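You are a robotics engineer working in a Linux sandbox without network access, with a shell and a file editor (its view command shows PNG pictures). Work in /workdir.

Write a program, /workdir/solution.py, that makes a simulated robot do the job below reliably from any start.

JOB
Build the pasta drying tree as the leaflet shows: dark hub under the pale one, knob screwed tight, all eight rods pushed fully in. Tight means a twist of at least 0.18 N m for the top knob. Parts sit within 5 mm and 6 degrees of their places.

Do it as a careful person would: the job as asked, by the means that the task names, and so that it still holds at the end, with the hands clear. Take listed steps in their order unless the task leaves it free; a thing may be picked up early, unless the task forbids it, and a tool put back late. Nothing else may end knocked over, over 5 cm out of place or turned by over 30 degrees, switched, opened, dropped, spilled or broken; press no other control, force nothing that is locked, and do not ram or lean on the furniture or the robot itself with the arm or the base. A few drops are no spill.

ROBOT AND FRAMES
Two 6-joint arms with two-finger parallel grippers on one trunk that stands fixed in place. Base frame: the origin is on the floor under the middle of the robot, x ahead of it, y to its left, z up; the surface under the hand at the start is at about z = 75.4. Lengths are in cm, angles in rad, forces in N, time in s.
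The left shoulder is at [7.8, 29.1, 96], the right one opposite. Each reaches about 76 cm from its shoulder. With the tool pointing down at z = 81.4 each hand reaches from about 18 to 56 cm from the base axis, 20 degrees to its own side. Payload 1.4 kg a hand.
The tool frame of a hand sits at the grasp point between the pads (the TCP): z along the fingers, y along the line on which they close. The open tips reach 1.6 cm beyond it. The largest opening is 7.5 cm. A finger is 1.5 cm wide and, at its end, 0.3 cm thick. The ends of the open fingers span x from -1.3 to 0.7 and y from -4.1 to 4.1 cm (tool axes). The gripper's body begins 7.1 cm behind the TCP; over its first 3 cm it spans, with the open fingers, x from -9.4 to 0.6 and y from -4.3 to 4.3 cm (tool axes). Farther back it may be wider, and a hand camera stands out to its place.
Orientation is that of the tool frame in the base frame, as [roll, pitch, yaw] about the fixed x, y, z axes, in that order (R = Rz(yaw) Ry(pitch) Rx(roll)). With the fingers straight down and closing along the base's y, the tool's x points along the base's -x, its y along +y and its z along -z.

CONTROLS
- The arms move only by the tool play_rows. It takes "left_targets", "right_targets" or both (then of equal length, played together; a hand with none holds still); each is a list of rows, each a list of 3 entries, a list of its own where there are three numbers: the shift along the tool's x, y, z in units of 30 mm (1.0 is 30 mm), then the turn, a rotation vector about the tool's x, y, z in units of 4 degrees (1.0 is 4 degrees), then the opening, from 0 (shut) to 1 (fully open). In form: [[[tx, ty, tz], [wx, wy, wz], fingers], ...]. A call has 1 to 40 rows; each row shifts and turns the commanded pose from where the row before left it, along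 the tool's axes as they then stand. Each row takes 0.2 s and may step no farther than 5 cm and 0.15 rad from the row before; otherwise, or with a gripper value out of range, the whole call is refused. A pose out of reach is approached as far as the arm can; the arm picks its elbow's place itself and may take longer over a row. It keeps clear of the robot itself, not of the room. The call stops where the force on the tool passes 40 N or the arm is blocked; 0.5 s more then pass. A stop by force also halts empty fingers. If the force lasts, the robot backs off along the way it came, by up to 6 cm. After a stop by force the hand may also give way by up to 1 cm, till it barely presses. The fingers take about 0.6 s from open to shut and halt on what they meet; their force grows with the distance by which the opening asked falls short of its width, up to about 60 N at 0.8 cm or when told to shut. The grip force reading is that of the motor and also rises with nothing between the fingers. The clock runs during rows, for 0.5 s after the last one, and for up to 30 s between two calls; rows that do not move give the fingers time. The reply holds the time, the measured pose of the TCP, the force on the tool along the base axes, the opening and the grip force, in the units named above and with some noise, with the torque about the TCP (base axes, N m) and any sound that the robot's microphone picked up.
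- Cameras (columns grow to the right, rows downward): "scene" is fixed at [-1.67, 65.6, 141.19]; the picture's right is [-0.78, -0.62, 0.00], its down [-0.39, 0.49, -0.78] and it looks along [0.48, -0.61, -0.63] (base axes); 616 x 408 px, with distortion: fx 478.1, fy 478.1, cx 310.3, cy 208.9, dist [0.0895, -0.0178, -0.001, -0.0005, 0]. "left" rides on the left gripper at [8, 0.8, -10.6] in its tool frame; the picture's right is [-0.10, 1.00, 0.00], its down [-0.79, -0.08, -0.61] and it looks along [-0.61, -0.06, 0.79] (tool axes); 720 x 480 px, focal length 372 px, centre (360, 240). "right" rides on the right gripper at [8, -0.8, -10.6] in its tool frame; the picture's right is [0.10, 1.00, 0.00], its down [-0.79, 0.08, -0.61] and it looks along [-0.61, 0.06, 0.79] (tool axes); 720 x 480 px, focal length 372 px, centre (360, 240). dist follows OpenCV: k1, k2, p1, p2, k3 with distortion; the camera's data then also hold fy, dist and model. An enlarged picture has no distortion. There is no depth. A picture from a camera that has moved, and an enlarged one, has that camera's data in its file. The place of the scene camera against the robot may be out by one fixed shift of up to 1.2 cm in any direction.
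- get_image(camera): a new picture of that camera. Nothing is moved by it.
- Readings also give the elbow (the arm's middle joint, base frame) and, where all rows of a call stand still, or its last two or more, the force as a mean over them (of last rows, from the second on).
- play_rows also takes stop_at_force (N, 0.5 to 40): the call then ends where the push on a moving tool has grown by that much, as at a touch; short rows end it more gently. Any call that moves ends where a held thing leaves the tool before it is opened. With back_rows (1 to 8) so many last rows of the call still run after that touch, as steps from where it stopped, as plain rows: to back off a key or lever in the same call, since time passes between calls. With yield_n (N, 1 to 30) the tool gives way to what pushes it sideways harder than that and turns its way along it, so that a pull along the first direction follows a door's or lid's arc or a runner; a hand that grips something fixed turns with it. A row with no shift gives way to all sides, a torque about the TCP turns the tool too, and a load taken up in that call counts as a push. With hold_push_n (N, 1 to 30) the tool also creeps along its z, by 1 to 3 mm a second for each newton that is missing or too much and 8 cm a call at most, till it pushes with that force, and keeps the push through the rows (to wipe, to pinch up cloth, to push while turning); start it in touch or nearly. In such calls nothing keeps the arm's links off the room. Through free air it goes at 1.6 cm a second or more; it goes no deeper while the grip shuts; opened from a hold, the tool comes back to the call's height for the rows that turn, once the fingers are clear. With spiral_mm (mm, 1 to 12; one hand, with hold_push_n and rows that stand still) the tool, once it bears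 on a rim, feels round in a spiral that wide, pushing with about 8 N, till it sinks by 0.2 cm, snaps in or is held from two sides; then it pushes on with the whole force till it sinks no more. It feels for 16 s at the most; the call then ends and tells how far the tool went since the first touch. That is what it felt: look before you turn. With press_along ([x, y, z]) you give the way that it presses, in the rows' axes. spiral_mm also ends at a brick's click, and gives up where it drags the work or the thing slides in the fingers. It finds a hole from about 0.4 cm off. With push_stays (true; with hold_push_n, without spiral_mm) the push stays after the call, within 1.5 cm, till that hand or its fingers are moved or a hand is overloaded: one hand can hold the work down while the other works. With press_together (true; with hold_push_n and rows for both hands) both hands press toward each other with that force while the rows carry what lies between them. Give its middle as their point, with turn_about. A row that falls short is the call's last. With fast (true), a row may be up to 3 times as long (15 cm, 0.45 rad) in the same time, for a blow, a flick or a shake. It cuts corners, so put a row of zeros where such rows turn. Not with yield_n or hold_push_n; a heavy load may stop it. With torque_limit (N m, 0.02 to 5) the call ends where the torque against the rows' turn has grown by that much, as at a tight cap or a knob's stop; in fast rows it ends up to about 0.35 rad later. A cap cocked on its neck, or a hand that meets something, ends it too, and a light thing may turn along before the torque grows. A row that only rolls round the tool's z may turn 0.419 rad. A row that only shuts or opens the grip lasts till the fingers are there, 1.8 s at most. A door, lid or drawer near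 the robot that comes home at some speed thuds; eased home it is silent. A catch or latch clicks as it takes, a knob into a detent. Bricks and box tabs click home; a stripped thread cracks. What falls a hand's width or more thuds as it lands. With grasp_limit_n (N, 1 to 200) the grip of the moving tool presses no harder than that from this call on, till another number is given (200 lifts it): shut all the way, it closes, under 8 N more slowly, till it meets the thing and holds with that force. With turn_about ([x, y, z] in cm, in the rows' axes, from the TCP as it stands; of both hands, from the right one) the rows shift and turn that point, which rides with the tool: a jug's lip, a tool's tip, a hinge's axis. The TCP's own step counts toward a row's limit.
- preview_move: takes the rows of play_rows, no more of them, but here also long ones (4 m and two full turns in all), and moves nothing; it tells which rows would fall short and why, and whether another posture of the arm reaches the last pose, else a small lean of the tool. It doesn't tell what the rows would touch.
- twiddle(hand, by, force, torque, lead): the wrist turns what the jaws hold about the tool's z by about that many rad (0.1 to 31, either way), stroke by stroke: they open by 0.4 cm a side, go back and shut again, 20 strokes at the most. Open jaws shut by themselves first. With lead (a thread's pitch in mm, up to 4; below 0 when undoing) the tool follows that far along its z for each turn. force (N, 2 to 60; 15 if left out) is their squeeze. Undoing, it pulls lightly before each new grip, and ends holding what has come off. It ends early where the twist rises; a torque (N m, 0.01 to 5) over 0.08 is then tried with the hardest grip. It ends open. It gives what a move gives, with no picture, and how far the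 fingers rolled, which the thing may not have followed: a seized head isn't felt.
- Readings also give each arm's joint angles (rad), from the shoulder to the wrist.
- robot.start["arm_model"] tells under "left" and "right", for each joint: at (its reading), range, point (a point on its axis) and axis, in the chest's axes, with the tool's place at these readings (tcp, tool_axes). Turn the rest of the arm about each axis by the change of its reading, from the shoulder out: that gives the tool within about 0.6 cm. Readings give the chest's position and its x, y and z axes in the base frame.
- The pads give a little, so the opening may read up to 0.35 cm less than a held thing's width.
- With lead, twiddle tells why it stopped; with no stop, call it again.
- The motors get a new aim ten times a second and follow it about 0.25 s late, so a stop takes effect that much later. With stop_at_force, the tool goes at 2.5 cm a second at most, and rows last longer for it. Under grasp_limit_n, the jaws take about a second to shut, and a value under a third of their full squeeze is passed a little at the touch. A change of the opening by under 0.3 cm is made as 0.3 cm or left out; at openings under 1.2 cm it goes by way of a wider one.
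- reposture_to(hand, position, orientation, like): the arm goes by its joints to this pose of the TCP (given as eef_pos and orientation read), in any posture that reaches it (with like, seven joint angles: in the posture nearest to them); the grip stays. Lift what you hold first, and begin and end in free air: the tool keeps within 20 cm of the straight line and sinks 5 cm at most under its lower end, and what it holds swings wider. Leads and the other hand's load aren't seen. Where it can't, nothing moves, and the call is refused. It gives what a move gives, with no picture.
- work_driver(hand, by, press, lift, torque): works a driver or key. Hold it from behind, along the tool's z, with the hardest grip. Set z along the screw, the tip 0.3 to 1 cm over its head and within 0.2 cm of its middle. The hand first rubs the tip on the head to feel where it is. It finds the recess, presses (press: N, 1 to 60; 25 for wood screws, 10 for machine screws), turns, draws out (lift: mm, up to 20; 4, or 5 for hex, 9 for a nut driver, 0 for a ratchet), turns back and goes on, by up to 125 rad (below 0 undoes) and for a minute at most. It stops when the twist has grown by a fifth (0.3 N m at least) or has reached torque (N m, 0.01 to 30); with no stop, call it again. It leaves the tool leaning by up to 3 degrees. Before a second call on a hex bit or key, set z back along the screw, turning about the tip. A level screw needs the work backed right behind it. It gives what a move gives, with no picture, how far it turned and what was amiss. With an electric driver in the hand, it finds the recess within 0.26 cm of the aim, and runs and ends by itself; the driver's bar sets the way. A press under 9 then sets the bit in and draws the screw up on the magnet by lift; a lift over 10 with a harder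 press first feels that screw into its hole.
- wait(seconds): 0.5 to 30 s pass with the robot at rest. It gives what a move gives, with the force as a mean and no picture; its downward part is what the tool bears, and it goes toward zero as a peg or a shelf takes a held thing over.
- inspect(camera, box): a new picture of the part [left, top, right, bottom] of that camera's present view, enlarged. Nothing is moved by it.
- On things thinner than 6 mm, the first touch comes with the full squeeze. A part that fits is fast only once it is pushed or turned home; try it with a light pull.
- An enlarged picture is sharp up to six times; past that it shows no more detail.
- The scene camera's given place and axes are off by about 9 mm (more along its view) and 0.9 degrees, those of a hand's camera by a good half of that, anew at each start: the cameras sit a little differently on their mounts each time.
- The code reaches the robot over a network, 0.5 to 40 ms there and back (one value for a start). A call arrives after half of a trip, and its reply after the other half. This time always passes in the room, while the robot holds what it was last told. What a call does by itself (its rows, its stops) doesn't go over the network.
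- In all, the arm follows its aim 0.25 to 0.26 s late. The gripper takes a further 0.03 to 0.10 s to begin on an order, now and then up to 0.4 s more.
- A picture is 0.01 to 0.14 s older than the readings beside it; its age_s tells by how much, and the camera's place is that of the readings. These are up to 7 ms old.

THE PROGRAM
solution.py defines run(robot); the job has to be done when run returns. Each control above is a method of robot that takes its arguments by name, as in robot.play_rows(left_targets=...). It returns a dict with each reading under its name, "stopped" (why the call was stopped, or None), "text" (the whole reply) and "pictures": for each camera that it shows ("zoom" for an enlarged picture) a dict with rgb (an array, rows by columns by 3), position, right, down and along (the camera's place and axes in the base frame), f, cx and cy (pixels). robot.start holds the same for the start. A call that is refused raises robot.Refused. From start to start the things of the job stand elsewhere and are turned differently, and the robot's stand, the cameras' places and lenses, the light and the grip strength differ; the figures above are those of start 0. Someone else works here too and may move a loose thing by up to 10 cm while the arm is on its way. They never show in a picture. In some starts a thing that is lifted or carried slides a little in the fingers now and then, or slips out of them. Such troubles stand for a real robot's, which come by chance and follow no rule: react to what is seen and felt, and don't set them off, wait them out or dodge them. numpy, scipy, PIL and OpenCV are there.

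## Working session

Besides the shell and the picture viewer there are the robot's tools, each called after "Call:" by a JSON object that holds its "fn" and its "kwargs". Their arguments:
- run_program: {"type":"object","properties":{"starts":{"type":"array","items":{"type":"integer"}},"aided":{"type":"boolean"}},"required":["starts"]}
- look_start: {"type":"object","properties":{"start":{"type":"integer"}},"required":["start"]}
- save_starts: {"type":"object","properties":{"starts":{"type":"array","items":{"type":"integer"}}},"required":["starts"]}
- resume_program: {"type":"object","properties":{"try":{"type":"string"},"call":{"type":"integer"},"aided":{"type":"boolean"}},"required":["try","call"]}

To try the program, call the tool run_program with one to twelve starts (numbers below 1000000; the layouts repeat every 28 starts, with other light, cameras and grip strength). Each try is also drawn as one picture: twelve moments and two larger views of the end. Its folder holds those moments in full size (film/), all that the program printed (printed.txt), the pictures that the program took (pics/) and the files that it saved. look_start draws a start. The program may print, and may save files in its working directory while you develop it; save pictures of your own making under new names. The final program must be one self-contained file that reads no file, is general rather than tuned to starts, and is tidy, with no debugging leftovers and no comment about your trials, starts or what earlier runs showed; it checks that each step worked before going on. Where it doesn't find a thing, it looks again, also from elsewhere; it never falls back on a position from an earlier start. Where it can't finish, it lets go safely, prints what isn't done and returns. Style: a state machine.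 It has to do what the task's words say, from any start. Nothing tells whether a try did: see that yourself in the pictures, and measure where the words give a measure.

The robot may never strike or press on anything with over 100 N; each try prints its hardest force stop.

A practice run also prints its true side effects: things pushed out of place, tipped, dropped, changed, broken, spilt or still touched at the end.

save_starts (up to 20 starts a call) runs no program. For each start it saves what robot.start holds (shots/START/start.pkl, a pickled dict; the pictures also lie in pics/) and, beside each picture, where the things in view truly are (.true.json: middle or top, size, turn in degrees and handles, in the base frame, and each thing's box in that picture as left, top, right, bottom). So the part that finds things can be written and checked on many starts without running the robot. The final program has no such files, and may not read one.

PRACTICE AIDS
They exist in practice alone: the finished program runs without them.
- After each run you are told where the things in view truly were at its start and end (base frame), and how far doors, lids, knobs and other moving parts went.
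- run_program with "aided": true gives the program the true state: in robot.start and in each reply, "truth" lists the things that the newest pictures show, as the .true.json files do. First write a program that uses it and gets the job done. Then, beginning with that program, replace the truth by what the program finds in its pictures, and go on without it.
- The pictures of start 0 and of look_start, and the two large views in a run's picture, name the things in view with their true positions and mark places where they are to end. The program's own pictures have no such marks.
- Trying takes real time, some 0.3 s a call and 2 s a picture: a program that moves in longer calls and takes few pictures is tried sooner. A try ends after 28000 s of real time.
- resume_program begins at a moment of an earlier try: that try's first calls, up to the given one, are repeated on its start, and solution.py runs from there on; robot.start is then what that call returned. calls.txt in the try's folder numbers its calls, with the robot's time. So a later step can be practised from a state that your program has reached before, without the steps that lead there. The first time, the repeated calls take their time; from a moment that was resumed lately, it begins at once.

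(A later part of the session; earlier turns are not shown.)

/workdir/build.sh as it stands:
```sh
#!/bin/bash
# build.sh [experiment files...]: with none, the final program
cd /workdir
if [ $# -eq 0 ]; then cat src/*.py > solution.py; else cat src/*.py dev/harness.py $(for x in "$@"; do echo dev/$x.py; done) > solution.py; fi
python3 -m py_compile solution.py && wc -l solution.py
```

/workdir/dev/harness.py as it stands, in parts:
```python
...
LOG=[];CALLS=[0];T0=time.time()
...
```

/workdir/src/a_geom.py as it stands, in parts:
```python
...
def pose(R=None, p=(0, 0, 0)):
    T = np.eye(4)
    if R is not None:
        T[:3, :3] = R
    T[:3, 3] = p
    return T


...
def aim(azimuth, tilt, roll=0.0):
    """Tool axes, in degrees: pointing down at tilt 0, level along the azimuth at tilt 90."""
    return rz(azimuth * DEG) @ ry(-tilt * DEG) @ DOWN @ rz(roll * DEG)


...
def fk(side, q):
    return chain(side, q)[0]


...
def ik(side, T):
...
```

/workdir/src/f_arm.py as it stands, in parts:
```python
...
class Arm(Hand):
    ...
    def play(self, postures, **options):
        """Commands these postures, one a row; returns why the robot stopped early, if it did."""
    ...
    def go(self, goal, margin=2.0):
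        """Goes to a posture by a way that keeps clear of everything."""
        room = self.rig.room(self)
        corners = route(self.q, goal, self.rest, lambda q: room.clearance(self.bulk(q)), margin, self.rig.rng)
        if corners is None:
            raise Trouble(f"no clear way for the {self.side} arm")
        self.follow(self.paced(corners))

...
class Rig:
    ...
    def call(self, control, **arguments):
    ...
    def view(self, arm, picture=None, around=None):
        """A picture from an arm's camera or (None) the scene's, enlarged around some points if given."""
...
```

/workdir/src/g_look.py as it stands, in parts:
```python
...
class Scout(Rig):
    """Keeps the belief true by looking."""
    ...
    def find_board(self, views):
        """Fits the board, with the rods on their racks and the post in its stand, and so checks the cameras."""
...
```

View /workdir/start0/pics/000_scene.png

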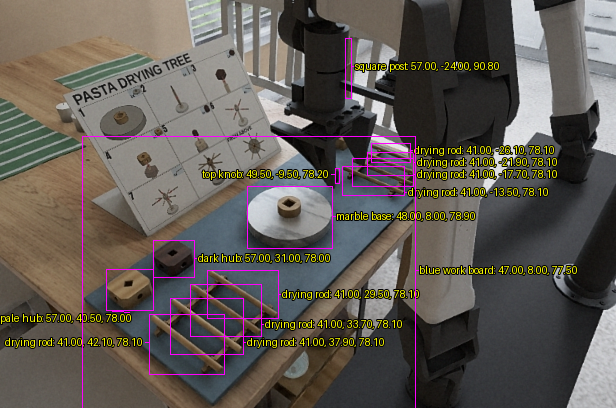

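```bash
cd /workdir && ls runs && cut -c1-260 runs/008_start18/printed.txt | head -70
```

```text
002_start1
004_start0
005_start16
006_start18
007_start18
007_start19
007_start22
008_start1
008_start18
board [41.25  3.09 76.66] 3
  #1 t3.2 L repo n0 p[ 29.7   15.88 102.92] lag[ 0.01  0.   -0.   -0.   -0.    0.  ] F[-0.8  0.2 -0.3] M[ 0.    0.01 -0.01] g7.5 0 {'hand': 'left', 'position': [30.116239769967603, 15.088435355132056, 102.85614819525621], 'orientation': [-3.134267257397149, 0.
  #2 t4.0 R repo n0 p[ 24.91  -8.51 103.09] lag[0. 0. 0. 0. 0. 0.] F[ 0.   0.3 -0.5] M[-0.01  0.01 -0.01] g7.5 0 {'hand': 'right', 'position': [25.775832311114307, -8.821083559316971, 102.81147835767936], 'orientation': [3.1365224652196586, -0.0014145298038745
  #3 t6.7 L play n11 p[ 26.43  31.46 100.85] lag[ 0.4  -0.27  0.11 -0.14  0.31  0.31] F[ 2.4 -1.1  2.9] M[0.01 0.07 0.06] g7.5 0   
  #4 look left f372 hand[ 0.34 -0.52  0.19  0.39  0.37  0.09] board:101/114 base:89/108 dark hub:46/53 pale hub:42/52 rod 1:36/37 rod 2:34/35 rod 3:32/33 rod 4:30/31 | 
  #5 t10.0 R play n12 p[ 26.48 -30.03 101.04] lag[-0.19 -0.    0.15 -0.31 -0.29 -0.08] F[1.4 0.3 1.9] M[-0.02  0.04 -0.08] g7.5 0   
  #6 look right f372 hand[ 0.28 -0.34 -0.69  0.21 -0.37 -0.28] board:122/136 base:58/72 post:71/84 knob:16/19 rod 5:29/30 rod 6:28/29 rod 7:27/28 rod 8:26/27 | 
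  #7 t13.7 R play n15 p[40.87  2.32 90.16] lag[ 0.33  0.34 -0.48  0.12  0.26  0.36] F[-5.  -4.7 -0.8] M[0.02 0.01 0.05] g7.5 0   
  #8 look right f372 hand[ 0.09 -0.12 -0.19  0.07 -0.24 -0.1 ] board:76/82 base:118/129 dark hub:14/16 rod 1:40/42 rod 2:34/36 rod 3:31/33 rod 4:24/27 | 
  #9 look right f900 hand[ 0.01  0.01 -0.03  0.03  0.03  0.01] board:12/13 base:267/296 | base[ 0.02  0.01 -0.03  0.03 -0.01  0.45]
  #10 t17.8 R play n16 p[ 26.88 -30.26 101.31] lag[-0.25 -0.33  0.23  0.32 -0.29 -0.11] F[1.4 0.6 1.3] M[ 0.01  0.04 -0.04] g7.5 0   
  #11 t21.0 L play n13 p[39.87  6.41 91.33] lag[ 0.23  0.52 -0.36  0.01  0.14 -0.01] F[-2.8  3.  -1.5] M[-0.03 -0.02  0.01] g7.5 0   
  #12 look left f372 hand[-0.    0.19  0.03 -0.11  0.17  0.22] board:82/89 base:123/132 knob:11/14 rod 5:35/36 rod 6:28/31 rod 7:22/25 rod 8:17/20 | 
  #13 look left f902 hand[-0.01 -0.   -0.03 -0.03  0.02  0.02] board:9/9 base:257/291 | base[-0.   -0.01 -0.03 -0.04  0.    0.  ]
  #14 t22.2 R play n1 p[ 26.83 -30.21 101.32] lag[-0.03 -0.33  0.24  0.25 -0.08 -0.1 ] F[1.6 1.3 0.5] M[-0.03 -0.03 -0.01] g4.5 0   
  #15 t25.4 R play n13 p[ 46.02 -28.16  90.98] lag[ 0.18  0.13  0.25 -0.14  0.22  0.31] F[ 0.2 -0.1  1.9] M[-0.02  0.06  0.02] g4.5 0   
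  #16 look right f372 hand[ 0.33  0.   -0.59  0.06  0.58  0.14] post:146/152 | post[ 0.8  -0.03  0.23 -0.16 -0.52  0.4 ]
  #17 t27.2 R play n6 p[ 51.85 -27.93  89.67] lag[-0.2   0.51 -0.54  0.26 -0.24 -0.24] F[-4.   0.2  1.9] M[-0.03 -0.02  0.  ] g4.5 0   
  #18 t27.9 R play n1 p[ 51.95 -28.06  89.36] lag[-0.17  0.25 -0.38  0.21  0.27 -0.13] F[-2.2  0.2  0.5] M[0.05 0.05 0.03] g4.5 0   
  #19 t28.7 R play n1 p[ 51.84 -28.14  89.37] lag[-0.28 -0.36  0.1   0.03 -0.16 -0.11] F[ 3.   0.2 -0.4] M[0.03 0.09 0.04] g4.5 0   
  #20 t29.4 R play n1 p[ 51.9  -27.96  89.55] lag[-0.34 -0.29 -0.47  0.39 -0.24 -0.02] F[-1.2 -0.7 -4.7] M[-0.01 -0.11  0.  ] g4.5 0   
  #21 t30.1 R play n1 p[ 51.92 -28.23  89.52] lag[-0.09  0.31 -0.49  0.53  0.05 -0.1 ] F[-4.3  0.7  0.1] M[-0.01 -0.08  0.05] g4.5 0   
  #22 t30.8 R play n1 p[ 51.97 -28.06  89.48] lag[-0.1   0.18 -0.3   0.54 -0.54 -0.  ] F[-2.3 -1.1  0.1] M[ 0.   -0.02  0.  ] g4.5 0   
  #23 look right f372 hand[-0.08 -0.07  0.11  0.14 -0.24  0.04] post:107/111 | post[-0.19  0.07 -0.05 -0.02  0.3   0.46]
  #24 t31.7 R play n1 p[ 51.93 -27.94  89.49] lag[-0.15 -0.21  0.38 -0.   -0.26  0.07] F[ 2.2  0.3 -1.2] M[-0.01 -0.05 -0.05] g4.5 0   
  #25 t32.4 R play n1 p[ 51.68 -28.05  89.23] lag[ 0.02  0.32  0.04 -0.21  0.14  0.16] F[-0.9  0.5  1.4] M[ 0.    0.06 -0.05] g4.5 0   
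  #26 t33.1 R play n1 p[ 51.91 -28.06  89.45] lag[-0.15  0.22 -0.32 -0.27 -0.29  0.13] F[-1.  -1.   3.4] M[0.05 0.13 0.02] g4.5 0   
  #27 t33.8 R play n1 p[ 51.98 -28.04  89.64] lag[ 0.05 -0.28  0.12  0.11 -0.27 -0.3 ] F[ 2.9  0.3 -0.6] M[-0.01  0.05  0.02] g4.5 0   
  #28 t34.5 R play n1 p[ 51.85 -28.01  89.47] lag[ 0.14 -0.23  0.04  0.    0.28 -0.12] F[ 0.2 -0.5 -1.2] M[ 0.02 -0.03 -0.03] g4.5 0   
  #29 t35.5 R play n1 p[ 51.86 -28.    89.53] lag[ 0.06 -0.16  0.02  0.08  0.21  0.03] F[-0.1  0.2  0.6] M[-0.01 -0.1   0.02] g1.7 60 {'grasp_limit_n': 200}  
  #30 look right f372 hand[0. 0. 0. 0. 0. 0.] post:73/78 | post[-0.03 -0.04 -0.   -0.57 -0.5   1.  ]
  #31 t36.3 R play n1 p[ 51.9  -27.93  89.76] lag[-0.09 -0.74 -0.28  0.45 -0.03  0.04] F[ 0.6 -0.7 -1.5] M[ 0.01 -0.04  0.03] g1.7 60   
  #32 t37.0 R play n1 p[ 51.83 -27.92  90.74] lag[-0.09 -0.63 -0.61  0.95  0.    0.04] F[ 1.5 -0.3 -4.2] M[ 0.02 -0.24  0.01] g1.7 60   
  #33 t38.0 R play n2 p[ 51.82 -27.95  92.29] lag[-0.08 -0.36 -0.43 -0.24 -0.09  0.04] F[ 0.9  1.  -2.5] M[ 0.04 -0.09  0.05] g1.7 60   
  #34 t39.1 R play n3 p[ 51.71 -27.95  94.47] lag[-0.07 -0.53 -0.57 -0.45 -0.07  0.05] F[-2.7 -0.1 -4.5] M[ 0.01 -0.1   0.  ] g1.7 59   
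  #35 look right f372 hand[0. 0. 0. 0. 0. 0.] post:75/80 | post[-0.01 -0.    0.   -0.02 -0.09  0.25]
in hand [ 0.   -0.03 -0.02 -0.41 -0.6   0.81]
  #36 t44.8 R play n25 p[35.7   3.59 92.79] lag[ -0.74  10.51 -16.29  -0.05  23.44   5.34] F[-4.9 -3.3 -1.9] M[ 0.   -0.08  0.11] g1.7 60   right hand out of reach, approached as far as the arm can: row 21 (row 21: the arm would meet the other arm; short by 1.
Traceback (most recent call last):
  File "solution.py", line 1033, in call
    self.reply = getattr(self.robot, control)(**arguments)
                 ~~~~~~~~~~~~~~~~~~~~~~~~~~~~^^^^^^^^^^^^^
  File "solution.py", line 1228, in g
    r=f(**k);s.last=r
Refused: row 1 steps farther than a row can; nothing moved

During handling of the above exception, another exception occurred:

Traceback (most recent call last):
  File "solution.py", line 1278, in run
    try: experiment(Tap(robot))
         ~~~~~~~~~~^^^^^^^^^^^^
  File "solution.py", line 1308, in experiment
    R.go(R.posture(want(3)));R.slide(want(1))
                             ~~~~~~~^^^^^^^^^
  File "solution.py", line 979, in slide
    self.follow(self.postures(between(self.T, T, step)), free)
    ~~~~~~~~~~~^^^^^^^^^^^^^^^^^^^^^^^^^^^^^^^^^^^^^^^^^^^^^^^
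  File "solution.py", line 952, in follow
    stopped = self.play(self.led(postures))
  File "solution.py", line 933, in play
    stopped = self.rig.call("play_rows", **{self.side + "_targets": self.rows(postures[i:i + 40])}, **options)
  File "solution.py", line 1235, in call
    st=_call(self,control,**k);r=self.reply
  File "solution.py", line 1035, in call
```

```bash
cd /workdir && cat > /tmp/an.py <<'E'
import pickle,numpy as np,sys
np.set_printoptions(precision=2,suppress=True,linewidth=220)
DEG=np.pi/180
for run in ('008_start18','008_start1'):
    L=[e for e in pickle.load(open(f'runs/{run}/log.pkl','rb')) if e['control']!='look']
    p=None
    for e in L:
        if p is not None and 'right_targets' in e['args'] and 15<e['call']<36:
            print(e['call'],len(e['args']['right_targets']),'dcmd',(e['aimed'][1]-p['aimed'][1])/DEG,'dq',(e['q'][1]-p['q'][1])/DEG,'lag',(e['aimed'][1]-e['q'][1])/DEG)
        p=e
    print(L[-1]['reply']['text'][:1500])
E
python3 /tmp/an.py
```

```text
17 6 dcmd [ -1.03  14.47 -14.59  -0.96  -1.58  -0.74] dq [ -0.65  14.09 -13.81  -1.35  -1.12  -0.19] lag [-0.2   0.51 -0.54  0.26 -0.24 -0.24]
18 1 dcmd [-0.07  0.38 -0.16  0.    0.63  0.  ] dq [-0.1   0.64 -0.33  0.04  0.12 -0.12] lag [-0.17  0.25 -0.38  0.21  0.27 -0.13]
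19 1 dcmd [ 0.   -0.76  0.77 -0.39  0.    0.  ] dq [ 0.1  -0.14  0.29 -0.21  0.44 -0.02] lag [-0.28 -0.36  0.1   0.03 -0.16 -0.11]
20 1 dcmd [-0.05 -0.11 -0.64  0.4  -0.61  0.  ] dq [ 0.01 -0.19 -0.08  0.04 -0.53 -0.09] lag [-0.34 -0.29 -0.47  0.39 -0.24 -0.02]
21 1 dcmd [-0.06  0.68 -0.05  0.1   0.41  0.  ] dq [-0.32  0.09 -0.03 -0.04  0.11  0.08] lag [-0.09  0.31 -0.49  0.53  0.05 -0.1 ]
22 1 dcmd [0.53 0.   0.   0.14 0.   0.  ] dq [ 0.54  0.13 -0.19  0.14  0.59 -0.09] lag [-0.1   0.18 -0.3   0.54 -0.54 -0.  ]
24 1 dcmd [-0.35 -0.83  0.76  0.42 -0.91  0.  ] dq [-0.3  -0.44  0.08  0.96 -1.18 -0.08] lag [-0.15 -0.21  0.38 -0.   -0.26  0.07]
25 1 dcmd [-0.1   0.59  0.21 -0.57  0.1   0.  ] dq [-0.27  0.06  0.55 -0.36 -0.3  -0.08] lag [ 0.02  0.32  0.04 -0.21  0.14  0.16]
26 1 dcmd [ 0.18  0.   -0.74 -0.18  0.27  0.27] dq [ 0.34  0.09 -0.39 -0.11  0.7   0.29] lag [-0.15  0.22 -0.32 -0.27 -0.29  0.13]
27 1 dcmd [-0.02 -0.56  0.47 -0.06 -0.38 -0.46] dq [-0.22 -0.05  0.03 -0.45 -0.4  -0.02] lag [ 0.05 -0.28  0.12  0.11 -0.27 -0.3 ]
28 1 dcmd [-0.05 -0.04  0.    0.42  0.08 -0.12] dq [-0.13 -0.1   0.08  0.53 -0.47 -0.3 ] lag [ 0.14 -0.23  0.04  0.    0.28 -0.12]
29 1 dcmd [0. 0. 0. 0. 0. 0.] dq [ 0.07 -0.07  0.02 -0.08  0.07 -0.15] lag [ 0.06 -0.16  0.02  0.08  0.21  0.03]
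31 1 dcmd [ 0.   -1.13 -0.57  1.36 -0.21  0.  ] dq [ 0.15 -0.55 -0.28  0.99  0.03 -0.01] lag [-0.09 -0.74 -0.28  0.45 -0.03  0.04]
32 1 dcmd [ 0.   -2.03 -0.5   2.6   0.    0.  ] dq [-0.   -2.14 -0.17  2.1  -0.03 -0.  ] lag [-0.09 -0.63 -0.61  0.95  0.    0.04]
33 2 dcmd [ 0.   -3.09 -0.9   3.5  -0.    0.  ] dq [-0.   -3.36 -1.08  4.69  0.09  0.  ] lag [-0.08 -0.36 -0.43 -0.24 -0.09  0.04]
34 3 dcmd [ 0.   -4.71 -2.07  6.84  0.    0.  ] dq [-0.01 -4.54 -1.92  7.06 -0.02 -0.01] lag [-0.07 -0.53 -0.57 -0.45 -0.07  0.05]
clock: 44.8
left_eef_pos: [41.86, 4.38, 92.38]
left_orientation: [-3.084, 0.471, 2.721]
left_ft_force: [0.3, 2.9, -1.8]
left_torque: [-0.06, 0.17, 0.08]
left_finger_gap: 7.5
left_gripper_force: 0.1
left_joint angles: [0.614, 0.394, 0.0, 1.6, 0.674, 1.602, 0.173]
left_elbow: [15.9, 23.0, 120.4]
right_eef_pos: [36.61, 3.17, 92.74]
right_orientation: [-3.117, 1.082, -2.744]
right_ft_force: [-4.9, -3.3, -1.9]
right_torque: [0.0, -0.08, 0.11]
right_finger_gap: 1.7
right_gripper_force: 60.1
right_joint angles: [0.99, 0.182, 0.0, 2.192, -0.225, 2.108, 0.311]
right_elbow: [9.69, -24.3, 122.01]
right hand out of reach, approached as far as the arm can: row 21 (row 21: the arm would meet the other arm; short by 1.4 cm and 0.087 rad)
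right joints allow a turn about the tool's z of: [1.745, -0.349]
chest position: [-0.01, 0.0, 96.0]
chest axes: [[1.0, 0.0, 0.0], [0.0, 1.0, 0.0], [0.0, 0.0, 1.0]]
17 6 dcmd [ -0.77  13.5  -14.45   0.26  -1.37  -0.54] dq [ -0.57  13.79 -13.32  -1.73  -0.92  -0.01] lag [ 0.08  0.4  -0.83  0.84 -0.12 -0.27]
18 1 dcmd [ 0.38 -1.03 -0.53  0.26  0.65 -0.16] dq [ 0.15 -0.35 -0.59  0.53  0.02 -0.2 ] lag [ 0.32 -0.27 -0.77  0.57  0.51 -0.23]
19 1 dcmd [0.11 0.81 0.   0.27 0.23 0.  ] dq [ 0.23  0.08 -0.18  0.4   0.71 -0.11] lag [ 0.19  0.46 -0.59  0.44  0.04 -0.12]
20 1 dcmd [-0.34  0.    1.13 -0.87 -0.81  0.47] dq [-0.19  0.16  0.55 -0.53 -0.59 -0.  ] lag [ 0.05  0.3  -0.01  0.1  -0.18  0.35]
21 1 dcmd [ 0.26 -0.77 -0.96  0.68  0.46  0.13] dq [ 0.19 -0.07 -0.55  0.53  0.09  0.22] lag [ 0.12 -0.39 -0.42  0.24  0.19  0.25]
22 1 dcmd [-0.21 -0.09  0.79 -0.47  0.    0.  ] dq [-0.26 -0.02  0.26 -0.52 -0.11 -0.  ] lag [ 0.17 -0.46  0.1   0.29  0.3   0.26]
24 1 dcmd [-0.2  -0.32  0.05  0.9  -0.98 -0.8 ] dq [ 0.09 -0.57  0.17  0.91 -0.3  -0.29] lag [-0.12 -0.22 -0.02  0.27 -0.38 -0.25]
25 1 dcmd [-0.21  0.85 -0.63  0.   -0.19  0.  ] dq [-0.14  0.17 -0.01 -0.1  -0.22 -0.01] lag [-0.2   0.46 -0.63  0.38 -0.36 -0.24]
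26 1 dcmd [-0.07  0.07 -0.11  0.08  0.    0.  ] dq [-0.18  0.2  -0.04 -0.03 -0.18 -0.  ] lag [-0.09  0.33 -0.69  0.48 -0.17 -0.24]
27 1 dcmd [ 0.   -0.74 -0.06  0.1   0.54  0.  ] dq [ 0.   -0.18 -0.18  0.44  0.4   0.02] lag [-0.09 -0.22 -0.57  0.14 -0.03 -0.25]
28 1 dcmd [0. 0. 0. 0. 0. 0.] dq [-0.07 -0.   -0.11  0.12 -0.11 -0.1 ] lag [-0.02 -0.22 -0.46  0.03  0.08 -0.16]
30 1 dcmd [ 0.   -0.96 -0.23  1.19  0.    0.  ] dq [-0.07 -0.59 -0.29  1.19 -0.12 -0.01] lag [ 0.05 -0.59 -0.4   0.03  0.2  -0.15]
31 1 dcmd [ 0.   -1.85 -0.53  2.39  0.    0.  ] dq [-0.   -1.79 -0.55  2.38  0.03  0.  ] lag [ 0.05 -0.64 -0.38  0.03  0.16 -0.15]
32 2 dcmd [ 0.   -2.58 -0.96  3.61  0.    0.  ] dq [-0.04 -2.53 -0.95  3.55 -0.07 -0.  ] lag [ 0.09 -0.68 -0.38  0.09  0.24 -0.14]
33 3 dcmd [ 0.   -3.89 -2.04  6.05  0.    0.  ] dq [-0.04 -4.   -1.72  6.32 -0.01  0.01] lag [ 0.13 -0.57 -0.7  -0.17  0.24 -0.15]
35 17 dcmd [ 50.79  10.62 -23.66  22.11  49.89  19.99] dq [ 39.43   7.11 -20.41  19.93  50.78  10.89] lag [11.49  2.93 -3.95  2.   -0.65  8.95]
clock: 43.1
left_eef_pos: [45.45, 5.85, 90.63]
left_orientation: [-3.11, 0.274, 2.693]
left_ft_force: [-1.6, 3.6, 0.4]
left_torque: [-0.42, -0.17, 0.03]
left_finger_gap: 7.48
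left_gripper_force: 0.0
left_joint angles: [0.538, 0.686, 0.0, 1.183, 0.995, 1.564, 0.086]
left_elbow: [22.12, 20.39, 116.41]
right_eef_pos: [52.44, -6.79, 99.24]
right_orientation: [-2.913, 1.349, -3.13]
right_ft_force: [0.1, -6.5, -0.1]
right_torque: [0.13, -0.03, 0.18]
right_finger_gap: 1.72
right_gripper_force: 53.9
right_joint angles: [0.703, 0.377, 0.0, 1.883, -0.34, 2.466, 0.225]
right_elbow: [14.91, -22.4, 120.6]
right hand out of reach, approached as far as the arm can: row 14 (row 14: the arm would meet the other arm; short by 3.5 cm and 0.07 rad)
right joints allow a turn about the tool's z of: [1.745, 0.0]
chest position: [-0.02, -0.02, 95.99]
chest axes: [[1.0, 0.0, 0.0], [0.0, 1.0, 0.0], [0.0, 0.0, 1.0]]
```

```bash
cd /workdir && cat > dev/x2.py <<'E'
def sync(g,a,q=None):
    T=fk(a.side,a.q if q is None else q);g.call('reposture_to',hand=a.side,position=T[:3,3].tolist(),orientation=Rotation.from_matrix(T[:3,:3]).as_euler('xyz').tolist(),like=np.insert(a.q,2,0).tolist());a.aimed=ik(a.side,T)
def experiment(robot):
    g=Scout(robot);V=[g.view(a,robot.start['pictures'][a.side if a else 'scene']) for a in (None,g.left,g.right)]
    g.find_board(V);L,R=g.arms
    for a in g.arms: sync(g,a)
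    for a in g.arms: a.go(a.rest)
    a=L;rng=np.random.default_rng(3)
    q0=ik('left',pose(aim(-20,60),(45,18,97)));a.go(q0);a.play([q0])
    def mark(t): LOG.append(dict(control='mark',tag=t))
    mark('still')
    for i in range(12): a.play([q0])
    mark('wait')
    for i in range(5): g.call('wait',seconds=0.5)
    mark('ramp')
    for s in list(range(1,13))+list(range(11,-13,-1))+list(range(-11,1)): a.play([q0+s*0.1*DEG])
    mark('random')
    for i in range(30): a.play([q0+rng.normal(size=6)*0.5*DEG])
    mark('random3')
    for i in range(20):
        q=q0+rng.normal(size=6)*0.5*DEG;a.play([q]);a.play([q]*3)
    mark('repo')
    for i in range(20): sync(g,a,q0+rng.normal(size=6)*0.5*DEG)
    mark('dither')
    for i in range(10):
        q=q0+rng.normal(size=6)*0.5*DEG;a.play([q+s*DEG*np.array([1,1,-1,1,1,1]) for s in (.7,.7,-.55,-.55,.42,.42,-.3,-.3,.2,.2,-.1,-.1,0)])
    print('done')
E
./build.sh x2
```

```text
1308 solution.py
```

Call:
{"fn": "run_program", "kwargs": {"starts": [18], "aided": true}}

```text
start 18: the program ran to its end; ended at 168 s after 171 calls; force stops 0; side effects: none; picture: runs/009_start18/film.png
truly, at the start (base frame, cm): square post middle [52.0, -29.0, 90.8], turned -90.0 degrees; dark hub middle [52.0, 26.0, 78.0], turned -90.0 degrees; drying rod middle [36.0, 24.5, 78.1], turned 0.0 degrees; drying rod middle [36.0, 28.7, 78.1], turned 0.0 degrees; drying rod middle [36.0, 32.9, 78.1], turned 0.0 degrees; drying rod middle [36.0, 37.1, 78.1], turned 0.0 degrees; pale hub middle [52.0, 35.5, 78.0], turned -90.0 degrees; drying rod middle [36.0, -18.5, 78.1], turned 0.0 degrees; drying rod middle [36.0, -22.7, 78.1], turned 0.0 degrees; drying rod middle [36.0, -26.9, 78.1], turned 0.0 degrees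; drying rod middle [36.0, -31.1, 78.1], turned 0.0 degrees; top knob middle [49.4, -22.2, 78.2], turned -14.0 degrees; marble base middle [43.0, 3.0, 78.9], turned -90.0 degrees; blue work board middle [42.0, 3.0, 77.5], turned -90.0 degrees
truly, at the end (base frame, cm): square post middle [52.0, -29.0, 90.8], turned -90.0 degrees; dark hub middle [52.0, 26.0, 78.0], turned -90.0 degrees; drying rod middle [36.0, 24.5, 78.1], turned 0.0 degrees; drying rod middle [36.0, 28.7, 78.1], turned 0.0 degrees; drying rod middle [36.0, 32.9, 78.1], turned 0.0 degrees; drying rod middle [36.0, 37.1, 78.1], turned 0.0 degrees; pale hub middle [52.0, 35.5, 78.0], turned -90.0 degrees; drying rod middle [36.0, -18.5, 78.1], turned 0.0 degrees; drying rod middle [36.0, -22.7, 78.1], turned 0.0 degrees; drying rod middle [36.0, -26.9, 78.1], turned 0.0 degrees; drying rod middle [36.0, -31.1, 78.1], turned 0.0 degrees; top knob middle [49.4, -22.2, 78.2], turned -14.0 degrees; marble base middle [43.0, 3.0, 78.9], turned -90.0 degrees; blue work board middle [42.0, 3.0, 77.5], turned -90.0 degrees; pasta tree leaflet middle [72.5, 3.0, 88.7], turned -90.0 degrees
904, 96.873041455337], 'orientation': [-3.13813640933556, 1.0366228424697113, 2.7979973239868685], 'like': [0.27108197164408543, -0.11458357956731839, 0.0, 2.3164982525184223, -0.09779459098425129, 1.4993096445637166, -0.04494784068405793]}  
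  #160 t135.6 L repo n0 p[44.65 18.34 95.62] lag[ 0.47 -0.13 -0.58  0.49  1.03 -0.1 ] F[ 1.2 -0.9  3. ] M[0.02 0.08 0.05] g7.5 0 {'hand': 'left', 'position': [44.64513031173354, 17.633429048376748, 96.29140518575895], 'orientation': [-3.1102073374441357, 1.025638894203944, 2.8134643178708973], 'like': [0.28392975290041944, -0.1148183646300147, 0.0, 2.3089634787563726, -0.08565381020731763, 1.5129045743663303, -0.029817419540629962]}  
  #161 t136.3 L repo n0 p[45.08 18.47 95.91] lag[ 0.25 -0.2   0.86  0.17 -0.55  0.49] F[-2.9 -0.3 -1.6] M[-0.06  0.01 -0.01] g7.5 0 {'hand': 'left', 'position': [45.38034102255928, 17.96710425587103, 96.9415114054421], 'orientation': [3.128782250227462, 1.0408746717709199, 2.7853306862166534], 'like': [0.2813949561145512, -0.11516158563789132, 0.0, 2.316830271028704, -0.09229882109277314, 1.5028919375499485, -0.02585648888143611]}  
  #162 t139.5 L play n13 p[44.77 18.39 95.71] lag[-0.01 -0.01  0.1  -0.19  0.03  0.02] F[ 0.3 -0.2  1.2] M[ 0.03  0.01 -0.05] g7.5 0   
  #163 t142.6 L play n13 p[44.87 18.36 96.07] lag[ 0.13 -0.02  0.05  0.19  0.24  0.02] F[ 0.8 -0.1  0.8] M[-0.01  0.05  0.02] g7.5 0   
  #164 t145.7 L play n13 p[45.4  18.96 96.56] lag[ 0.08  0.02 -0.1   0.3   0.17  0.08] F[ 0.2 -0.4  0.2] M[0.01 0.   0.03] g7.5 0   
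  #165 t148.8 L play n13 p[45.24 18.72 96.22] lag[-0.01 -0.1  -0.15  0.09 -0.06  0.08] F[-1.2  0.5 -0.5] M[-0.02  0.   -0.02] g7.5 0   
  #166 t152.0 L play n13 p[45.03 18.38 96.53] lag[-0.11  0.04  0.01 -0.23 -0.27 -0.3 ] F[-2.6  0.6 -0.1] M[ 0.02 -0.01 -0.02] g7.5 0   
  #167 t155.1 L play n13 p[45.04 18.43 95.88] lag[-0.13 -0.12 -0.13  0.03 -0.26  0.02] F[ 0.1  0.5 -0.9] M[-0.03 -0.01 -0.02] g7.5 0   
  #168 t158.2 L play n13 p[44.92 18.44 95.75] lag[ 0.12 -0.02  0.21 -0.22  0.06 -0.1 ] F[ 0.4 -0.9 -0.2] M[0.04 0.05 0.04] g7.5 0   
  #169 t161.3 L play n13 p[44.89 18.14 96.04] lag[-0.1  -0.01 -0.   -0.16 -0.03  0.01] F[-1.4 -0.5 -1.1] M[ 0.02 -0.05 -0.01] g7.5 0   
  #170 t164.5 L play n13 p[44.94 17.65 96.38] lag[-0.04 -0.11  0.05 -0.16  0.03  0.22] F[ 1.2 -1.4  0. ] M[0.01 0.03 0.01] g7.5 0   
  #171 t167.6 L play n13 p[45.41 18.94 96.33] lag[-0.04 -0.06 -0.13  0.19 -0.21 -0.16] F[-1.7  0.3 -0.8] M[-0.02  0.    0.  ] g7.5 0   
done
wall 165 cpu 4 calls 171
```

```bash
cd /workdir && cat > /tmp/an.py <<'E'
import pickle,numpy as np,sys
np.set_printoptions(precision=2,suppress=True,linewidth=220,formatter={'float':lambda x:'%5.2f'%x})
DEG=np.pi/180
L=pickle.load(open(f'runs/009_start18/log.pkl','rb'))
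tag=None;p=None;q0=None
for e in L:
    if e['control']=='mark': tag=e['tag'];print(tag);n=0;continue
    if tag:
        if q0 is None: q0=e['aimed'][0]
        n+=1
        if tag in('still','wait','ramp') or n<13: print('cmd',(e['aimed'][0]-q0)/DEG,'q',(e['q'][0]-q0)/DEG,'lag',(e['aimed'][0]-e['q'][0])/DEG)
E
python3 /tmp/an.py
```

```text
still
cmd [ 0.00  0.00  0.00  0.00  0.00  0.00] q [-0.17  0.22 -0.06  0.15 -0.03  0.04] lag [ 0.17 -0.22  0.06 -0.15  0.03 -0.04]
cmd [ 0.00  0.00  0.00  0.00  0.00  0.00] q [-0.17  0.22 -0.06  0.15 -0.03  0.04] lag [ 0.17 -0.22  0.06 -0.15  0.03 -0.04]
cmd [ 0.00  0.00  0.00  0.00  0.00  0.00] q [-0.17  0.21 -0.07  0.15 -0.03  0.04] lag [ 0.17 -0.21  0.07 -0.15  0.03 -0.04]
cmd [ 0.00  0.00  0.00  0.00  0.00  0.00] q [-0.17  0.21 -0.07  0.15 -0.03  0.04] lag [ 0.17 -0.21  0.07 -0.15  0.03 -0.04]
cmd [ 0.00  0.00  0.00  0.00  0.00  0.00] q [-0.17  0.24 -0.12  0.18 -0.03  0.04] lag [ 0.17 -0.24  0.12 -0.18  0.03 -0.04]
cmd [ 0.00  0.00  0.00  0.00  0.00  0.00] q [-0.17  0.24 -0.12  0.18 -0.03  0.04] lag [ 0.17 -0.24  0.12 -0.18  0.03 -0.04]
cmd [ 0.00  0.00  0.00  0.00  0.00  0.00] q [-0.17  0.24 -0.12  0.18 -0.03  0.04] lag [ 0.17 -0.24  0.12 -0.18  0.03 -0.04]
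cmd [ 0.00  0.00  0.00  0.00  0.00  0.00] q [-0.17  0.24 -0.12  0.18 -0.03  0.04] lag [ 0.17 -0.24  0.12 -0.18  0.03 -0.04]
cmd [ 0.00  0.00  0.00  0.00  0.00  0.00] q [-0.17  0.24 -0.12  0.18 -0.03  0.04] lag [ 0.17 -0.24  0.12 -0.18  0.03 -0.04]
cmd [ 0.00  0.00  0.00  0.00  0.00  0.00] q [-0.17  0.24 -0.13  0.18 -0.03  0.04] lag [ 0.17 -0.24  0.13 -0.18  0.03 -0.04]
cmd [ 0.00  0.00  0.00  0.00  0.00  0.00] q [-0.17  0.24 -0.13  0.18 -0.03  0.04] lag [ 0.17 -0.24  0.13 -0.18  0.03 -0.04]
cmd [ 0.00  0.00  0.00  0.00  0.00  0.00] q [-0.16  0.24 -0.13  0.18 -0.03  0.04] lag [ 0.16 -0.24  0.13 -0.18  0.03 -0.04]
wait
cmd [ 0.00  0.00  0.00  0.00  0.00  0.00] q [-0.16  0.24 -0.13  0.18 -0.03  0.04] lag [ 0.16 -0.24  0.13 -0.18  0.03 -0.04]
cmd [ 0.00  0.00  0.00  0.00  0.00  0.00] q [-0.16  0.24 -0.13  0.18 -0.03  0.04] lag [ 0.16 -0.24  0.13 -0.18  0.03 -0.04]
cmd [ 0.00  0.00  0.00  0.00  0.00  0.00] q [-0.16  0.24 -0.13  0.18 -0.03  0.04] lag [ 0.16 -0.24  0.13 -0.18  0.03 -0.04]
cmd [ 0.00  0.00  0.00  0.00  0.00  0.00] q [-0.16  0.23 -0.13  0.18 -0.03  0.04] lag [ 0.16 -0.23  0.13 -0.18  0.03 -0.04]
cmd [ 0.00  0.00  0.00  0.00  0.00  0.00] q [-0.16  0.23 -0.13  0.18 -0.03  0.04] lag [ 0.16 -0.23  0.13 -0.18  0.03 -0.04]
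ramp
cmd [ 0.10  0.10  0.10  0.10  0.10  0.10] q [-0.07  0.23 -0.04  0.11  0.08  0.05] lag [ 0.17 -0.13  0.14 -0.01  0.02  0.05]
cmd [ 0.20  0.20  0.20  0.20  0.20  0.20] q [ 0.05  0.23  0.37 -0.18  0.08  0.05] lag [ 0.15 -0.03 -0.17  0.38  0.12  0.15]
cmd [ 0.30  0.30  0.30  0.30  0.30  0.30] q [ 0.10  0.27  0.47  0.19  0.09  0.17] lag [ 0.20  0.03 -0.17  0.11  0.21  0.13]
cmd [ 0.40  0.40  0.40  0.40  0.40  0.40] q [ 0.13  0.25  0.54  0.00  0.09  0.18] lag [ 0.27  0.15 -0.14  0.40  0.31  0.22]
cmd [ 0.50  0.50  0.50  0.50  0.50  0.50] q [ 0.22  0.24  0.52  0.37  0.11  0.27] lag [ 0.28  0.26 -0.02  0.13  0.39  0.23]
cmd [ 0.60  0.60  0.60  0.60  0.60  0.60] q [ 0.25  0.36  0.56  0.41  0.09  0.27] lag [ 0.35  0.24  0.04  0.19  0.51  0.33]
cmd [ 0.70  0.70  0.70  0.70  0.70  0.70] q [ 0.23  0.32  0.78  0.41  0.08  0.29] lag [ 0.47  0.38 -0.08  0.29  0.62  0.41]
cmd [ 0.80  0.80  0.80  0.80  0.80  0.80] q [ 0.41  0.38  0.81  0.42  0.55  0.68] lag [ 0.39  0.42 -0.01  0.38  0.25  0.12]
cmd [ 0.90  0.90  0.90  0.90  0.90  0.90] q [ 0.65  0.66  0.98  0.72  0.77  0.75] lag [ 0.25  0.24 -0.08  0.18  0.13  0.15]
cmd [ 1.00  1.00  1.00  1.00  1.00  1.00] q [ 0.82  0.74  0.92  0.90  0.79  0.87] lag [ 0.18  0.26  0.08  0.10  0.21  0.13]
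cmd [ 1.10  1.10  1.10  1.10  1.10  1.10] q [ 0.97  0.79  1.07  0.80  0.87  0.88] lag [ 0.13  0.31  0.03  0.30  0.23  0.22]
cmd [ 1.20  1.20  1.20  1.20  1.20  1.20] q [ 0.89  0.76  1.18  0.82  0.79  0.89] lag [ 0.31  0.44  0.02  0.38  0.41  0.31]
cmd [ 1.10  1.10  1.10  1.10  1.10  1.10] q [ 0.83  0.92  1.17  0.90  0.76  0.87] lag [ 0.27  0.18 -0.07  0.20  0.34  0.23]
cmd [ 1.00  1.00  1.00  1.00  1.00  1.00] q [ 0.93  0.88  1.19  0.91  0.88  0.87] lag [ 0.07  0.12 -0.19  0.09  0.12  0.13]
cmd [ 0.90  0.90  0.90  0.90  0.90  0.90] q [ 0.81  0.88  0.85  1.10  0.79  0.87] lag [ 0.09  0.02  0.05 -0.20  0.11  0.03]
cmd [ 0.80  0.80  0.80  0.80  0.80  0.80] q [ 0.70  0.90  0.84  0.58  0.80  0.85] lag [ 0.10 -0.10 -0.04  0.22  0.00 -0.05]
cmd [ 0.70  0.70  0.70  0.70  0.70  0.70] q [ 0.64  0.88  0.74  0.95  0.75  0.76] lag [ 0.06 -0.18 -0.04 -0.25 -0.05 -0.06]
cmd [ 0.60  0.60  0.60  0.60  0.60  0.60] q [ 0.61  0.90  0.69  0.81  0.80  0.76] lag [-0.01 -0.30 -0.09 -0.21 -0.20 -0.16]
cmd [ 0.50  0.50  0.50  0.50  0.50  0.50] q [ 0.42  0.87  0.47  0.83  0.39  0.38] lag [ 0.08 -0.37  0.03 -0.33  0.11  0.12]
cmd [ 0.40  0.40  0.40  0.40  0.40  0.40] q [ 0.36  0.85  0.39  0.82  0.38  0.37] lag [ 0.04 -0.45  0.01 -0.42  0.02  0.03]
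cmd [ 0.30  0.30  0.30  0.30  0.30  0.30] q [ 0.36  0.66  0.38  0.59  0.34  0.37] lag [-0.06 -0.36 -0.08 -0.29 -0.04 -0.07]
cmd [ 0.20  0.20  0.20  0.20  0.20  0.20] q [ 0.10  0.47  0.28  0.39  0.16  0.36] lag [ 0.10 -0.27 -0.08 -0.19  0.04 -0.16]
cmd [ 0.10  0.10  0.10  0.10  0.10  0.10] q [ 0.04  0.45  0.22  0.39  0.17  0.30] lag [ 0.06 -0.35 -0.12 -0.29 -0.07 -0.20]
cmd [ 0.00  0.00  0.00  0.00  0.00  0.00] q [ 0.05  0.38  0.04  0.13 -0.16  0.18] lag [-0.05 -0.38 -0.04 -0.13  0.16 -0.18]
cmd [-0.10 -0.10 -0.10 -0.10 -0.10 -0.10] q [-0.16  0.44 -0.05  0.10 -0.12  0.16] lag [ 0.06 -0.54 -0.05 -0.20  0.02 -0.26]
cmd [-0.20 -0.20 -0.20 -0.20 -0.20 -0.20] q [-0.25  0.26 -0.35  0.12 -0.05 -0.11] lag [ 0.05 -0.46  0.15 -0.32 -0.15 -0.09]
cmd [-0.30 -0.30 -0.30 -0.30 -0.30 -0.30] q [-0.15  0.21 -0.41  0.01 -0.02 -0.11] lag [-0.15 -0.51  0.11 -0.31 -0.28 -0.19]
cmd [-0.40 -0.40 -0.40 -0.40 -0.40 -0.40] q [-0.33  0.05 -0.41 -0.18 -0.25 -0.12] lag [-0.07 -0.45  0.01 -0.22 -0.15 -0.28]
cmd [-0.50 -0.50 -0.50 -0.50 -0.50 -0.50] q [-0.37 -0.32 -0.41 -0.16 -0.23 -0.22] lag [-0.13 -0.18 -0.09 -0.34 -0.27 -0.28]
cmd [-0.60 -0.60 -0.60 -0.60 -0.60 -0.60] q [-0.47 -0.35 -0.55 -0.17 -0.65 -0.53] lag [-0.13 -0.25 -0.05 -0.43  0.05 -0.07]
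cmd [-0.70 -0.70 -0.70 -0.70 -0.70 -0.70] q [-0.69 -0.45 -0.63 -0.50 -0.81 -0.53] lag [-0.01 -0.25 -0.07 -0.20  0.11 -0.17]
cmd [-0.80 -0.80 -0.80 -0.80 -0.80 -0.80] q [-0.78 -0.50 -0.70 -0.47 -0.79 -0.63] lag [-0.02 -0.30 -0.10 -0.33 -0.01 -0.17]
cmd [-0.90 -0.90 -0.90 -0.90 -0.90 -0.90] q [-0.91 -0.57 -0.81 -0.80 -0.91 -0.65] lag [ 0.01 -0.33 -0.09 -0.10  0.01 -0.25]
cmd [-1.00 -1.00 -1.00 -1.00 -1.00 -1.00] q [-0.84 -0.65 -0.81 -0.80 -0.83 -0.73] lag [-0.16 -0.35 -0.19 -0.20 -0.17 -0.27]
cmd [-1.10 -1.10 -1.10 -1.10 -1.10 -1.10] q [-1.07 -0.65 -1.18 -0.90 -1.32 -1.03] lag [-0.03 -0.45  0.08 -0.20  0.22 -0.07]
cmd [-1.20 -1.20 -1.20 -1.20 -1.20 -1.20] q [-1.15 -0.76 -1.21 -1.08 -1.23 -1.12] lag [-0.05 -0.44  0.01 -0.12  0.03 -0.08]
cmd [-1.10 -1.10 -1.10 -1.10 -1.10 -1.10] q [-1.15 -0.88 -0.94 -1.32 -1.22 -1.05] lag [ 0.05 -0.22 -0.16  0.22  0.12 -0.05]
cmd [-1.00 -1.00 -1.00 -1.00 -1.00 -1.00] q [-1.07 -0.84 -0.94 -1.31 -1.21 -1.04] lag [ 0.07 -0.16 -0.06  0.31  0.21  0.04]
cmd [-0.90 -0.90 -0.90 -0.90 -0.90 -0.90] q [-0.94 -0.82 -0.64 -1.10 -1.12 -1.12] lag [ 0.04 -0.08 -0.26  0.20  0.22  0.22]
cmd [-0.80 -0.80 -0.80 -0.80 -0.80 -0.80] q [-1.04 -0.85 -0.64 -1.18 -1.14 -1.14] lag [ 0.24  0.05 -0.16  0.38  0.34  0.34]
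cmd [-0.70 -0.70 -0.70 -0.70 -0.70 -0.70] q [-0.85 -0.74 -0.65 -0.90 -1.01 -1.03] lag [ 0.15  0.04 -0.05  0.20  0.31  0.33]
cmd [-0.60 -0.60 -0.60 -0.60 -0.60 -0.60] q [-0.86 -0.74 -0.64 -0.90 -1.01 -1.03] lag [ 0.26  0.14  0.04  0.30  0.41  0.43]
cmd [-0.50 -0.50 -0.50 -0.50 -0.50 -0.50] q [-0.79 -0.71 -0.38 -0.89 -0.64 -0.73] lag [ 0.29  0.21 -0.12  0.39  0.14  0.23]
cmd [-0.40 -0.40 -0.40 -0.40 -0.40 -0.40] q [-0.59 -0.65 -0.37 -0.88 -0.54 -0.72] lag [ 0.19  0.25 -0.03  0.48  0.14  0.32]
cmd [-0.30 -0.30 -0.30 -0.30 -0.30 -0.30] q [-0.56 -0.55  0.00 -0.89 -0.54 -0.64] lag [ 0.26  0.25 -0.30  0.59  0.24  0.34]
cmd [-0.20 -0.20 -0.20 -0.20 -0.20 -0.20] q [-0.44 -0.31  0.06 -0.91 -0.55 -0.65] lag [ 0.24  0.11 -0.26  0.71  0.35  0.45]
cmd [-0.10 -0.10 -0.10 -0.10 -0.10 -0.10] q [-0.29 -0.32  0.01 -0.49 -0.12 -0.33] lag [ 0.19  0.22 -0.11  0.39  0.02  0.23]
cmd [ 0.00  0.00  0.00  0.00  0.00  0.00] q [-0.20 -0.26  0.04 -0.19 -0.12 -0.33] lag [ 0.20  0.26 -0.04  0.19  0.12  0.33]
random
cmd [ 1.02 -1.28  0.21 -0.28 -0.23 -0.11] q [ 0.93 -1.07  0.16 -0.16 -0.02 -0.13] lag [ 0.09 -0.20  0.04 -0.12 -0.21  0.02]
cmd [-1.01 -0.12 -0.43  1.66  0.11 -0.18] q [-0.77 -0.57  0.06  1.33 -0.14 -0.23] lag [-0.24  0.45 -0.49  0.33  0.25  0.05]
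cmd [-0.14 -0.33 -0.53 -0.20  0.24 -0.12] q [-0.47 -0.54 -0.04  0.13 -0.03 -0.13] lag [ 0.33  0.21 -0.49 -0.32  0.27  0.01]
cmd [ 0.48 -0.10  0.01  0.77  0.27 -0.25] q [ 0.15 -0.46 -0.02  0.69  0.07 -0.13] lag [ 0.33  0.36  0.03  0.09  0.21 -0.13]
cmd [-0.09  0.27  0.97 -0.13 -0.12  0.50] q [-0.04  0.04  0.59  0.20  0.07  0.36] lag [-0.06  0.23  0.37 -0.33 -0.19  0.14]
cmd [-0.44 -0.15  0.44  0.29  0.05  0.34] q [-0.39 -0.02  0.58  0.42 -0.00  0.34] lag [-0.06 -0.13 -0.14 -0.13  0.05 -0.01]
cmd [-1.41  0.51 -0.48 -0.83  0.14  0.35] q [-1.47  0.15  0.06 -0.68 -0.17  0.28] lag [ 0.05  0.36 -0.54 -0.15  0.31  0.07]
cmd [-0.22 -0.54  0.01 -0.03  0.70  0.37] q [-0.43 -0.24  0.15 -0.59  0.47  0.34] lag [ 0.21 -0.30 -0.13  0.56  0.23  0.04]
cmd [ 0.10  0.56 -0.10 -0.46  0.29  0.29] q [ 0.03  0.24  0.38 -0.70  0.51  0.38] lag [ 0.06  0.31 -0.48  0.24 -0.22 -0.09]
cmd [-0.11 -0.39  0.11 -1.25  0.35  0.25] q [-0.06  0.05  0.26 -1.09  0.55  0.30] lag [-0.05 -0.44 -0.14 -0.15 -0.20 -0.06]
cmd [-0.82  0.03 -0.48  0.38 -1.02 -0.46] q [-0.75  0.05 -0.05  0.00 -0.99 -0.31] lag [-0.07 -0.02 -0.43  0.37 -0.03 -0.14]
cmd [ 0.35  0.58 -1.08 -0.25  0.16 -0.30] q [ 0.24  0.24 -0.65 -0.68  0.11 -0.21] lag [ 0.12  0.34 -0.43  0.43  0.06 -0.10]
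random3
cmd [ 0.51  1.09 -0.01 -0.19  0.08  0.37] q [ 0.42  0.95  0.05 -0.10 -0.16  0.37] lag [ 0.09  0.14 -0.06 -0.09  0.24 -0.00]
cmd [ 0.51  1.09 -0.01 -0.19  0.08  0.37] q [ 0.42  0.95  0.05 -0.10 -0.15  0.44] lag [ 0.09  0.14 -0.06 -0.09  0.24 -0.07]
cmd [-0.29  0.19 -0.01  0.81 -0.33  0.52] q [-0.15  0.85 -0.03  0.40 -0.25  0.45] lag [-0.14 -0.66  0.03  0.41 -0.08  0.07]
cmd [-0.29  0.19 -0.01  0.81 -0.33  0.52] q [-0.15  0.85 -0.03  0.40 -0.25  0.45] lag [-0.14 -0.66  0.03  0.41 -0.08  0.07]
cmd [-0.32 -0.48 -0.36 -0.60  0.07  0.52] q [-0.19 -0.03 -0.15 -0.42 -0.02  0.47] lag [-0.13 -0.45 -0.21 -0.18  0.10  0.04]
cmd [-0.32 -0.48 -0.36 -0.60  0.07  0.52] q [-0.24 -0.03 -0.14 -0.42 -0.05  0.47] lag [-0.08 -0.45 -0.21 -0.18  0.13  0.05]
cmd [ 0.08  0.31  0.82  0.14  0.10 -0.14] q [ 0.04  0.18  0.31 -0.09 -0.12 -0.05] lag [ 0.04  0.13  0.50  0.22  0.22 -0.09]
cmd [ 0.08  0.31  0.82  0.14  0.10 -0.14] q [-0.06  0.16  0.30  0.03 -0.14 -0.04] lag [ 0.15  0.15  0.51  0.10  0.24 -0.10]
cmd [-0.80  0.38 -0.88  0.33 -0.01  0.56] q [-0.55  0.17 -0.62  0.43  0.07  0.30] lag [-0.25  0.21 -0.26 -0.10 -0.08  0.26]
cmd [-0.80  0.38 -0.88  0.33 -0.01  0.56] q [-0.57  0.17 -0.62  0.43  0.08  0.29] lag [-0.23  0.21 -0.25 -0.10 -0.08  0.27]
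cmd [-0.03 -0.41  0.18 -0.28 -0.09  0.02] q [-0.07 -0.03 -0.22 -0.08  0.11  0.07] lag [ 0.03 -0.38  0.40 -0.20 -0.20 -0.05]
cmd [-0.03 -0.41  0.18 -0.28 -0.09  0.02] q [ 0.06 -0.01 -0.22 -0.09  0.11  0.08] lag [-0.10 -0.40  0.40 -0.19 -0.20 -0.06]
repo
cmd [ 0.92 -0.04  0.50  0.02 -1.12 -0.29] q [ 0.15 -0.26 -0.26 -0.17 -0.55 -0.86] lag [ 0.78  0.22  0.76  0.19 -0.57  0.58]
cmd [ 0.09 -0.58 -0.67  0.18 -0.32 -0.85] q [-0.27  0.13 -0.24  0.40  0.66 -0.03] lag [ 0.36 -0.71 -0.43 -0.22 -0.98 -0.82]
cmd [-0.34  0.43 -0.24  0.47  0.76  0.02] q [-0.30 -0.23 -0.30  0.43  0.51  0.07] lag [-0.04  0.66  0.06  0.04  0.25 -0.05]
cmd [-0.56 -0.65 -0.01  0.44  0.13  0.27] q [-0.19 -0.13 -0.25 -0.01 -0.13 -0.63] lag [-0.37 -0.53  0.24  0.45  0.27  0.90]
cmd [-0.22  0.15 -0.24 -0.16 -0.65 -0.79] q [-0.34 -0.13 -0.33  0.13 -0.32  1.12] lag [ 0.12  0.28  0.10 -0.29 -0.33 -1.91]
cmd [-0.24 -0.55 -0.48  0.34 -0.05  1.46] q [ 0.28 -0.22  0.21  0.13 -0.45  0.67] lag [-0.52 -0.34 -0.69  0.21  0.39  0.79]
cmd [ 0.46 -0.32  0.39  0.18 -0.34  0.55] q [-0.25 -1.20  0.16  0.11  0.36 -0.21] lag [ 0.72  0.88  0.23  0.06 -0.71  0.76]
cmd [-0.39 -1.53  0.40 -0.31  0.74 -0.32] q [-0.44  0.47 -0.12 -0.13  0.57 -0.09] lag [ 0.06 -2.00  0.52 -0.18  0.18 -0.23]
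cmd [-0.59  0.77 -0.54  0.10  0.72  0.06] q [-0.20  0.35  0.05 -0.11  0.16  0.18] lag [-0.39  0.42 -0.59  0.21  0.57 -0.12]
cmd [-0.04  0.05  0.42 -0.40  0.31  0.29] q [ 1.02  0.13 -0.14  0.29  0.01  0.30] lag [-1.06 -0.08  0.56 -0.69  0.29 -0.01]
cmd [ 1.17 -0.17 -0.46  0.37 -0.20  0.14] q [ 0.33  0.24 -0.22  0.20 -0.93 -0.22] lag [ 0.84 -0.41 -0.24  0.17  0.73  0.36]
cmd [ 0.07  0.58 -0.33 -0.05 -1.28 -0.45] q [ 0.63 -0.03 -0.34 -0.18 -0.16 -0.06] lag [-0.56  0.62  0.01  0.13 -1.12 -0.39]
dither
cmd [ 0.23  0.37  0.29 -0.27 -0.07  0.51] q [ 0.23  0.38  0.18 -0.08 -0.10  0.49] lag [-0.01 -0.01  0.10 -0.19  0.03  0.02]
cmd [ 0.64  0.05  0.04  0.10  0.52 -0.53] q [ 0.51  0.07 -0.01 -0.09  0.27 -0.54] lag [ 0.13 -0.02  0.05  0.19  0.24  0.02]
cmd [-0.66  0.06 -0.55 -0.29  0.04  0.24] q [-0.75  0.04 -0.46 -0.59 -0.13  0.16] lag [ 0.08  0.02 -0.10  0.30  0.17  0.08]
cmd [-0.54  0.40 -0.89  0.27 -0.79 -0.64] q [-0.52  0.50 -0.74  0.18 -0.73 -0.72] lag [-0.01 -0.10 -0.15  0.09 -0.06  0.08]
cmd [ 0.32 -0.20 -0.40 -0.22  0.23 -0.03] q [ 0.43 -0.25 -0.41  0.01  0.50  0.27] lag [-0.11  0.04  0.01 -0.23 -0.27 -0.30]
cmd [-0.01  0.53 -0.36 -0.24 -0.26  0.58] q [ 0.11  0.65 -0.22 -0.26 -0.01  0.57] lag [-0.13 -0.12 -0.13  0.03 -0.26  0.02]
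cmd [ 0.50  0.64 -0.02 -0.08  0.43 -0.20] q [ 0.37  0.66 -0.22  0.15  0.37 -0.10] lag [ 0.12 -0.02  0.21 -0.22  0.06 -0.10]
cmd [ 0.42  0.36 -0.35 -0.04 -0.06  0.87] q [ 0.52  0.37 -0.35  0.12 -0.03  0.85] lag [-0.10 -0.01 -0.00 -0.16 -0.03  0.01]
cmd [ 1.29 -0.05  0.01 -1.14  0.11 -0.00] q [ 1.33  0.06 -0.05 -0.98  0.08 -0.22] lag [-0.04 -0.11  0.05 -0.16  0.03  0.22]
cmd [-0.54  0.39 -0.78 -0.11  0.07 -0.62] q [-0.49  0.45 -0.66 -0.29  0.28 -0.47] lag [-0.04 -0.06 -0.13  0.19 -0.21 -0.16]
```

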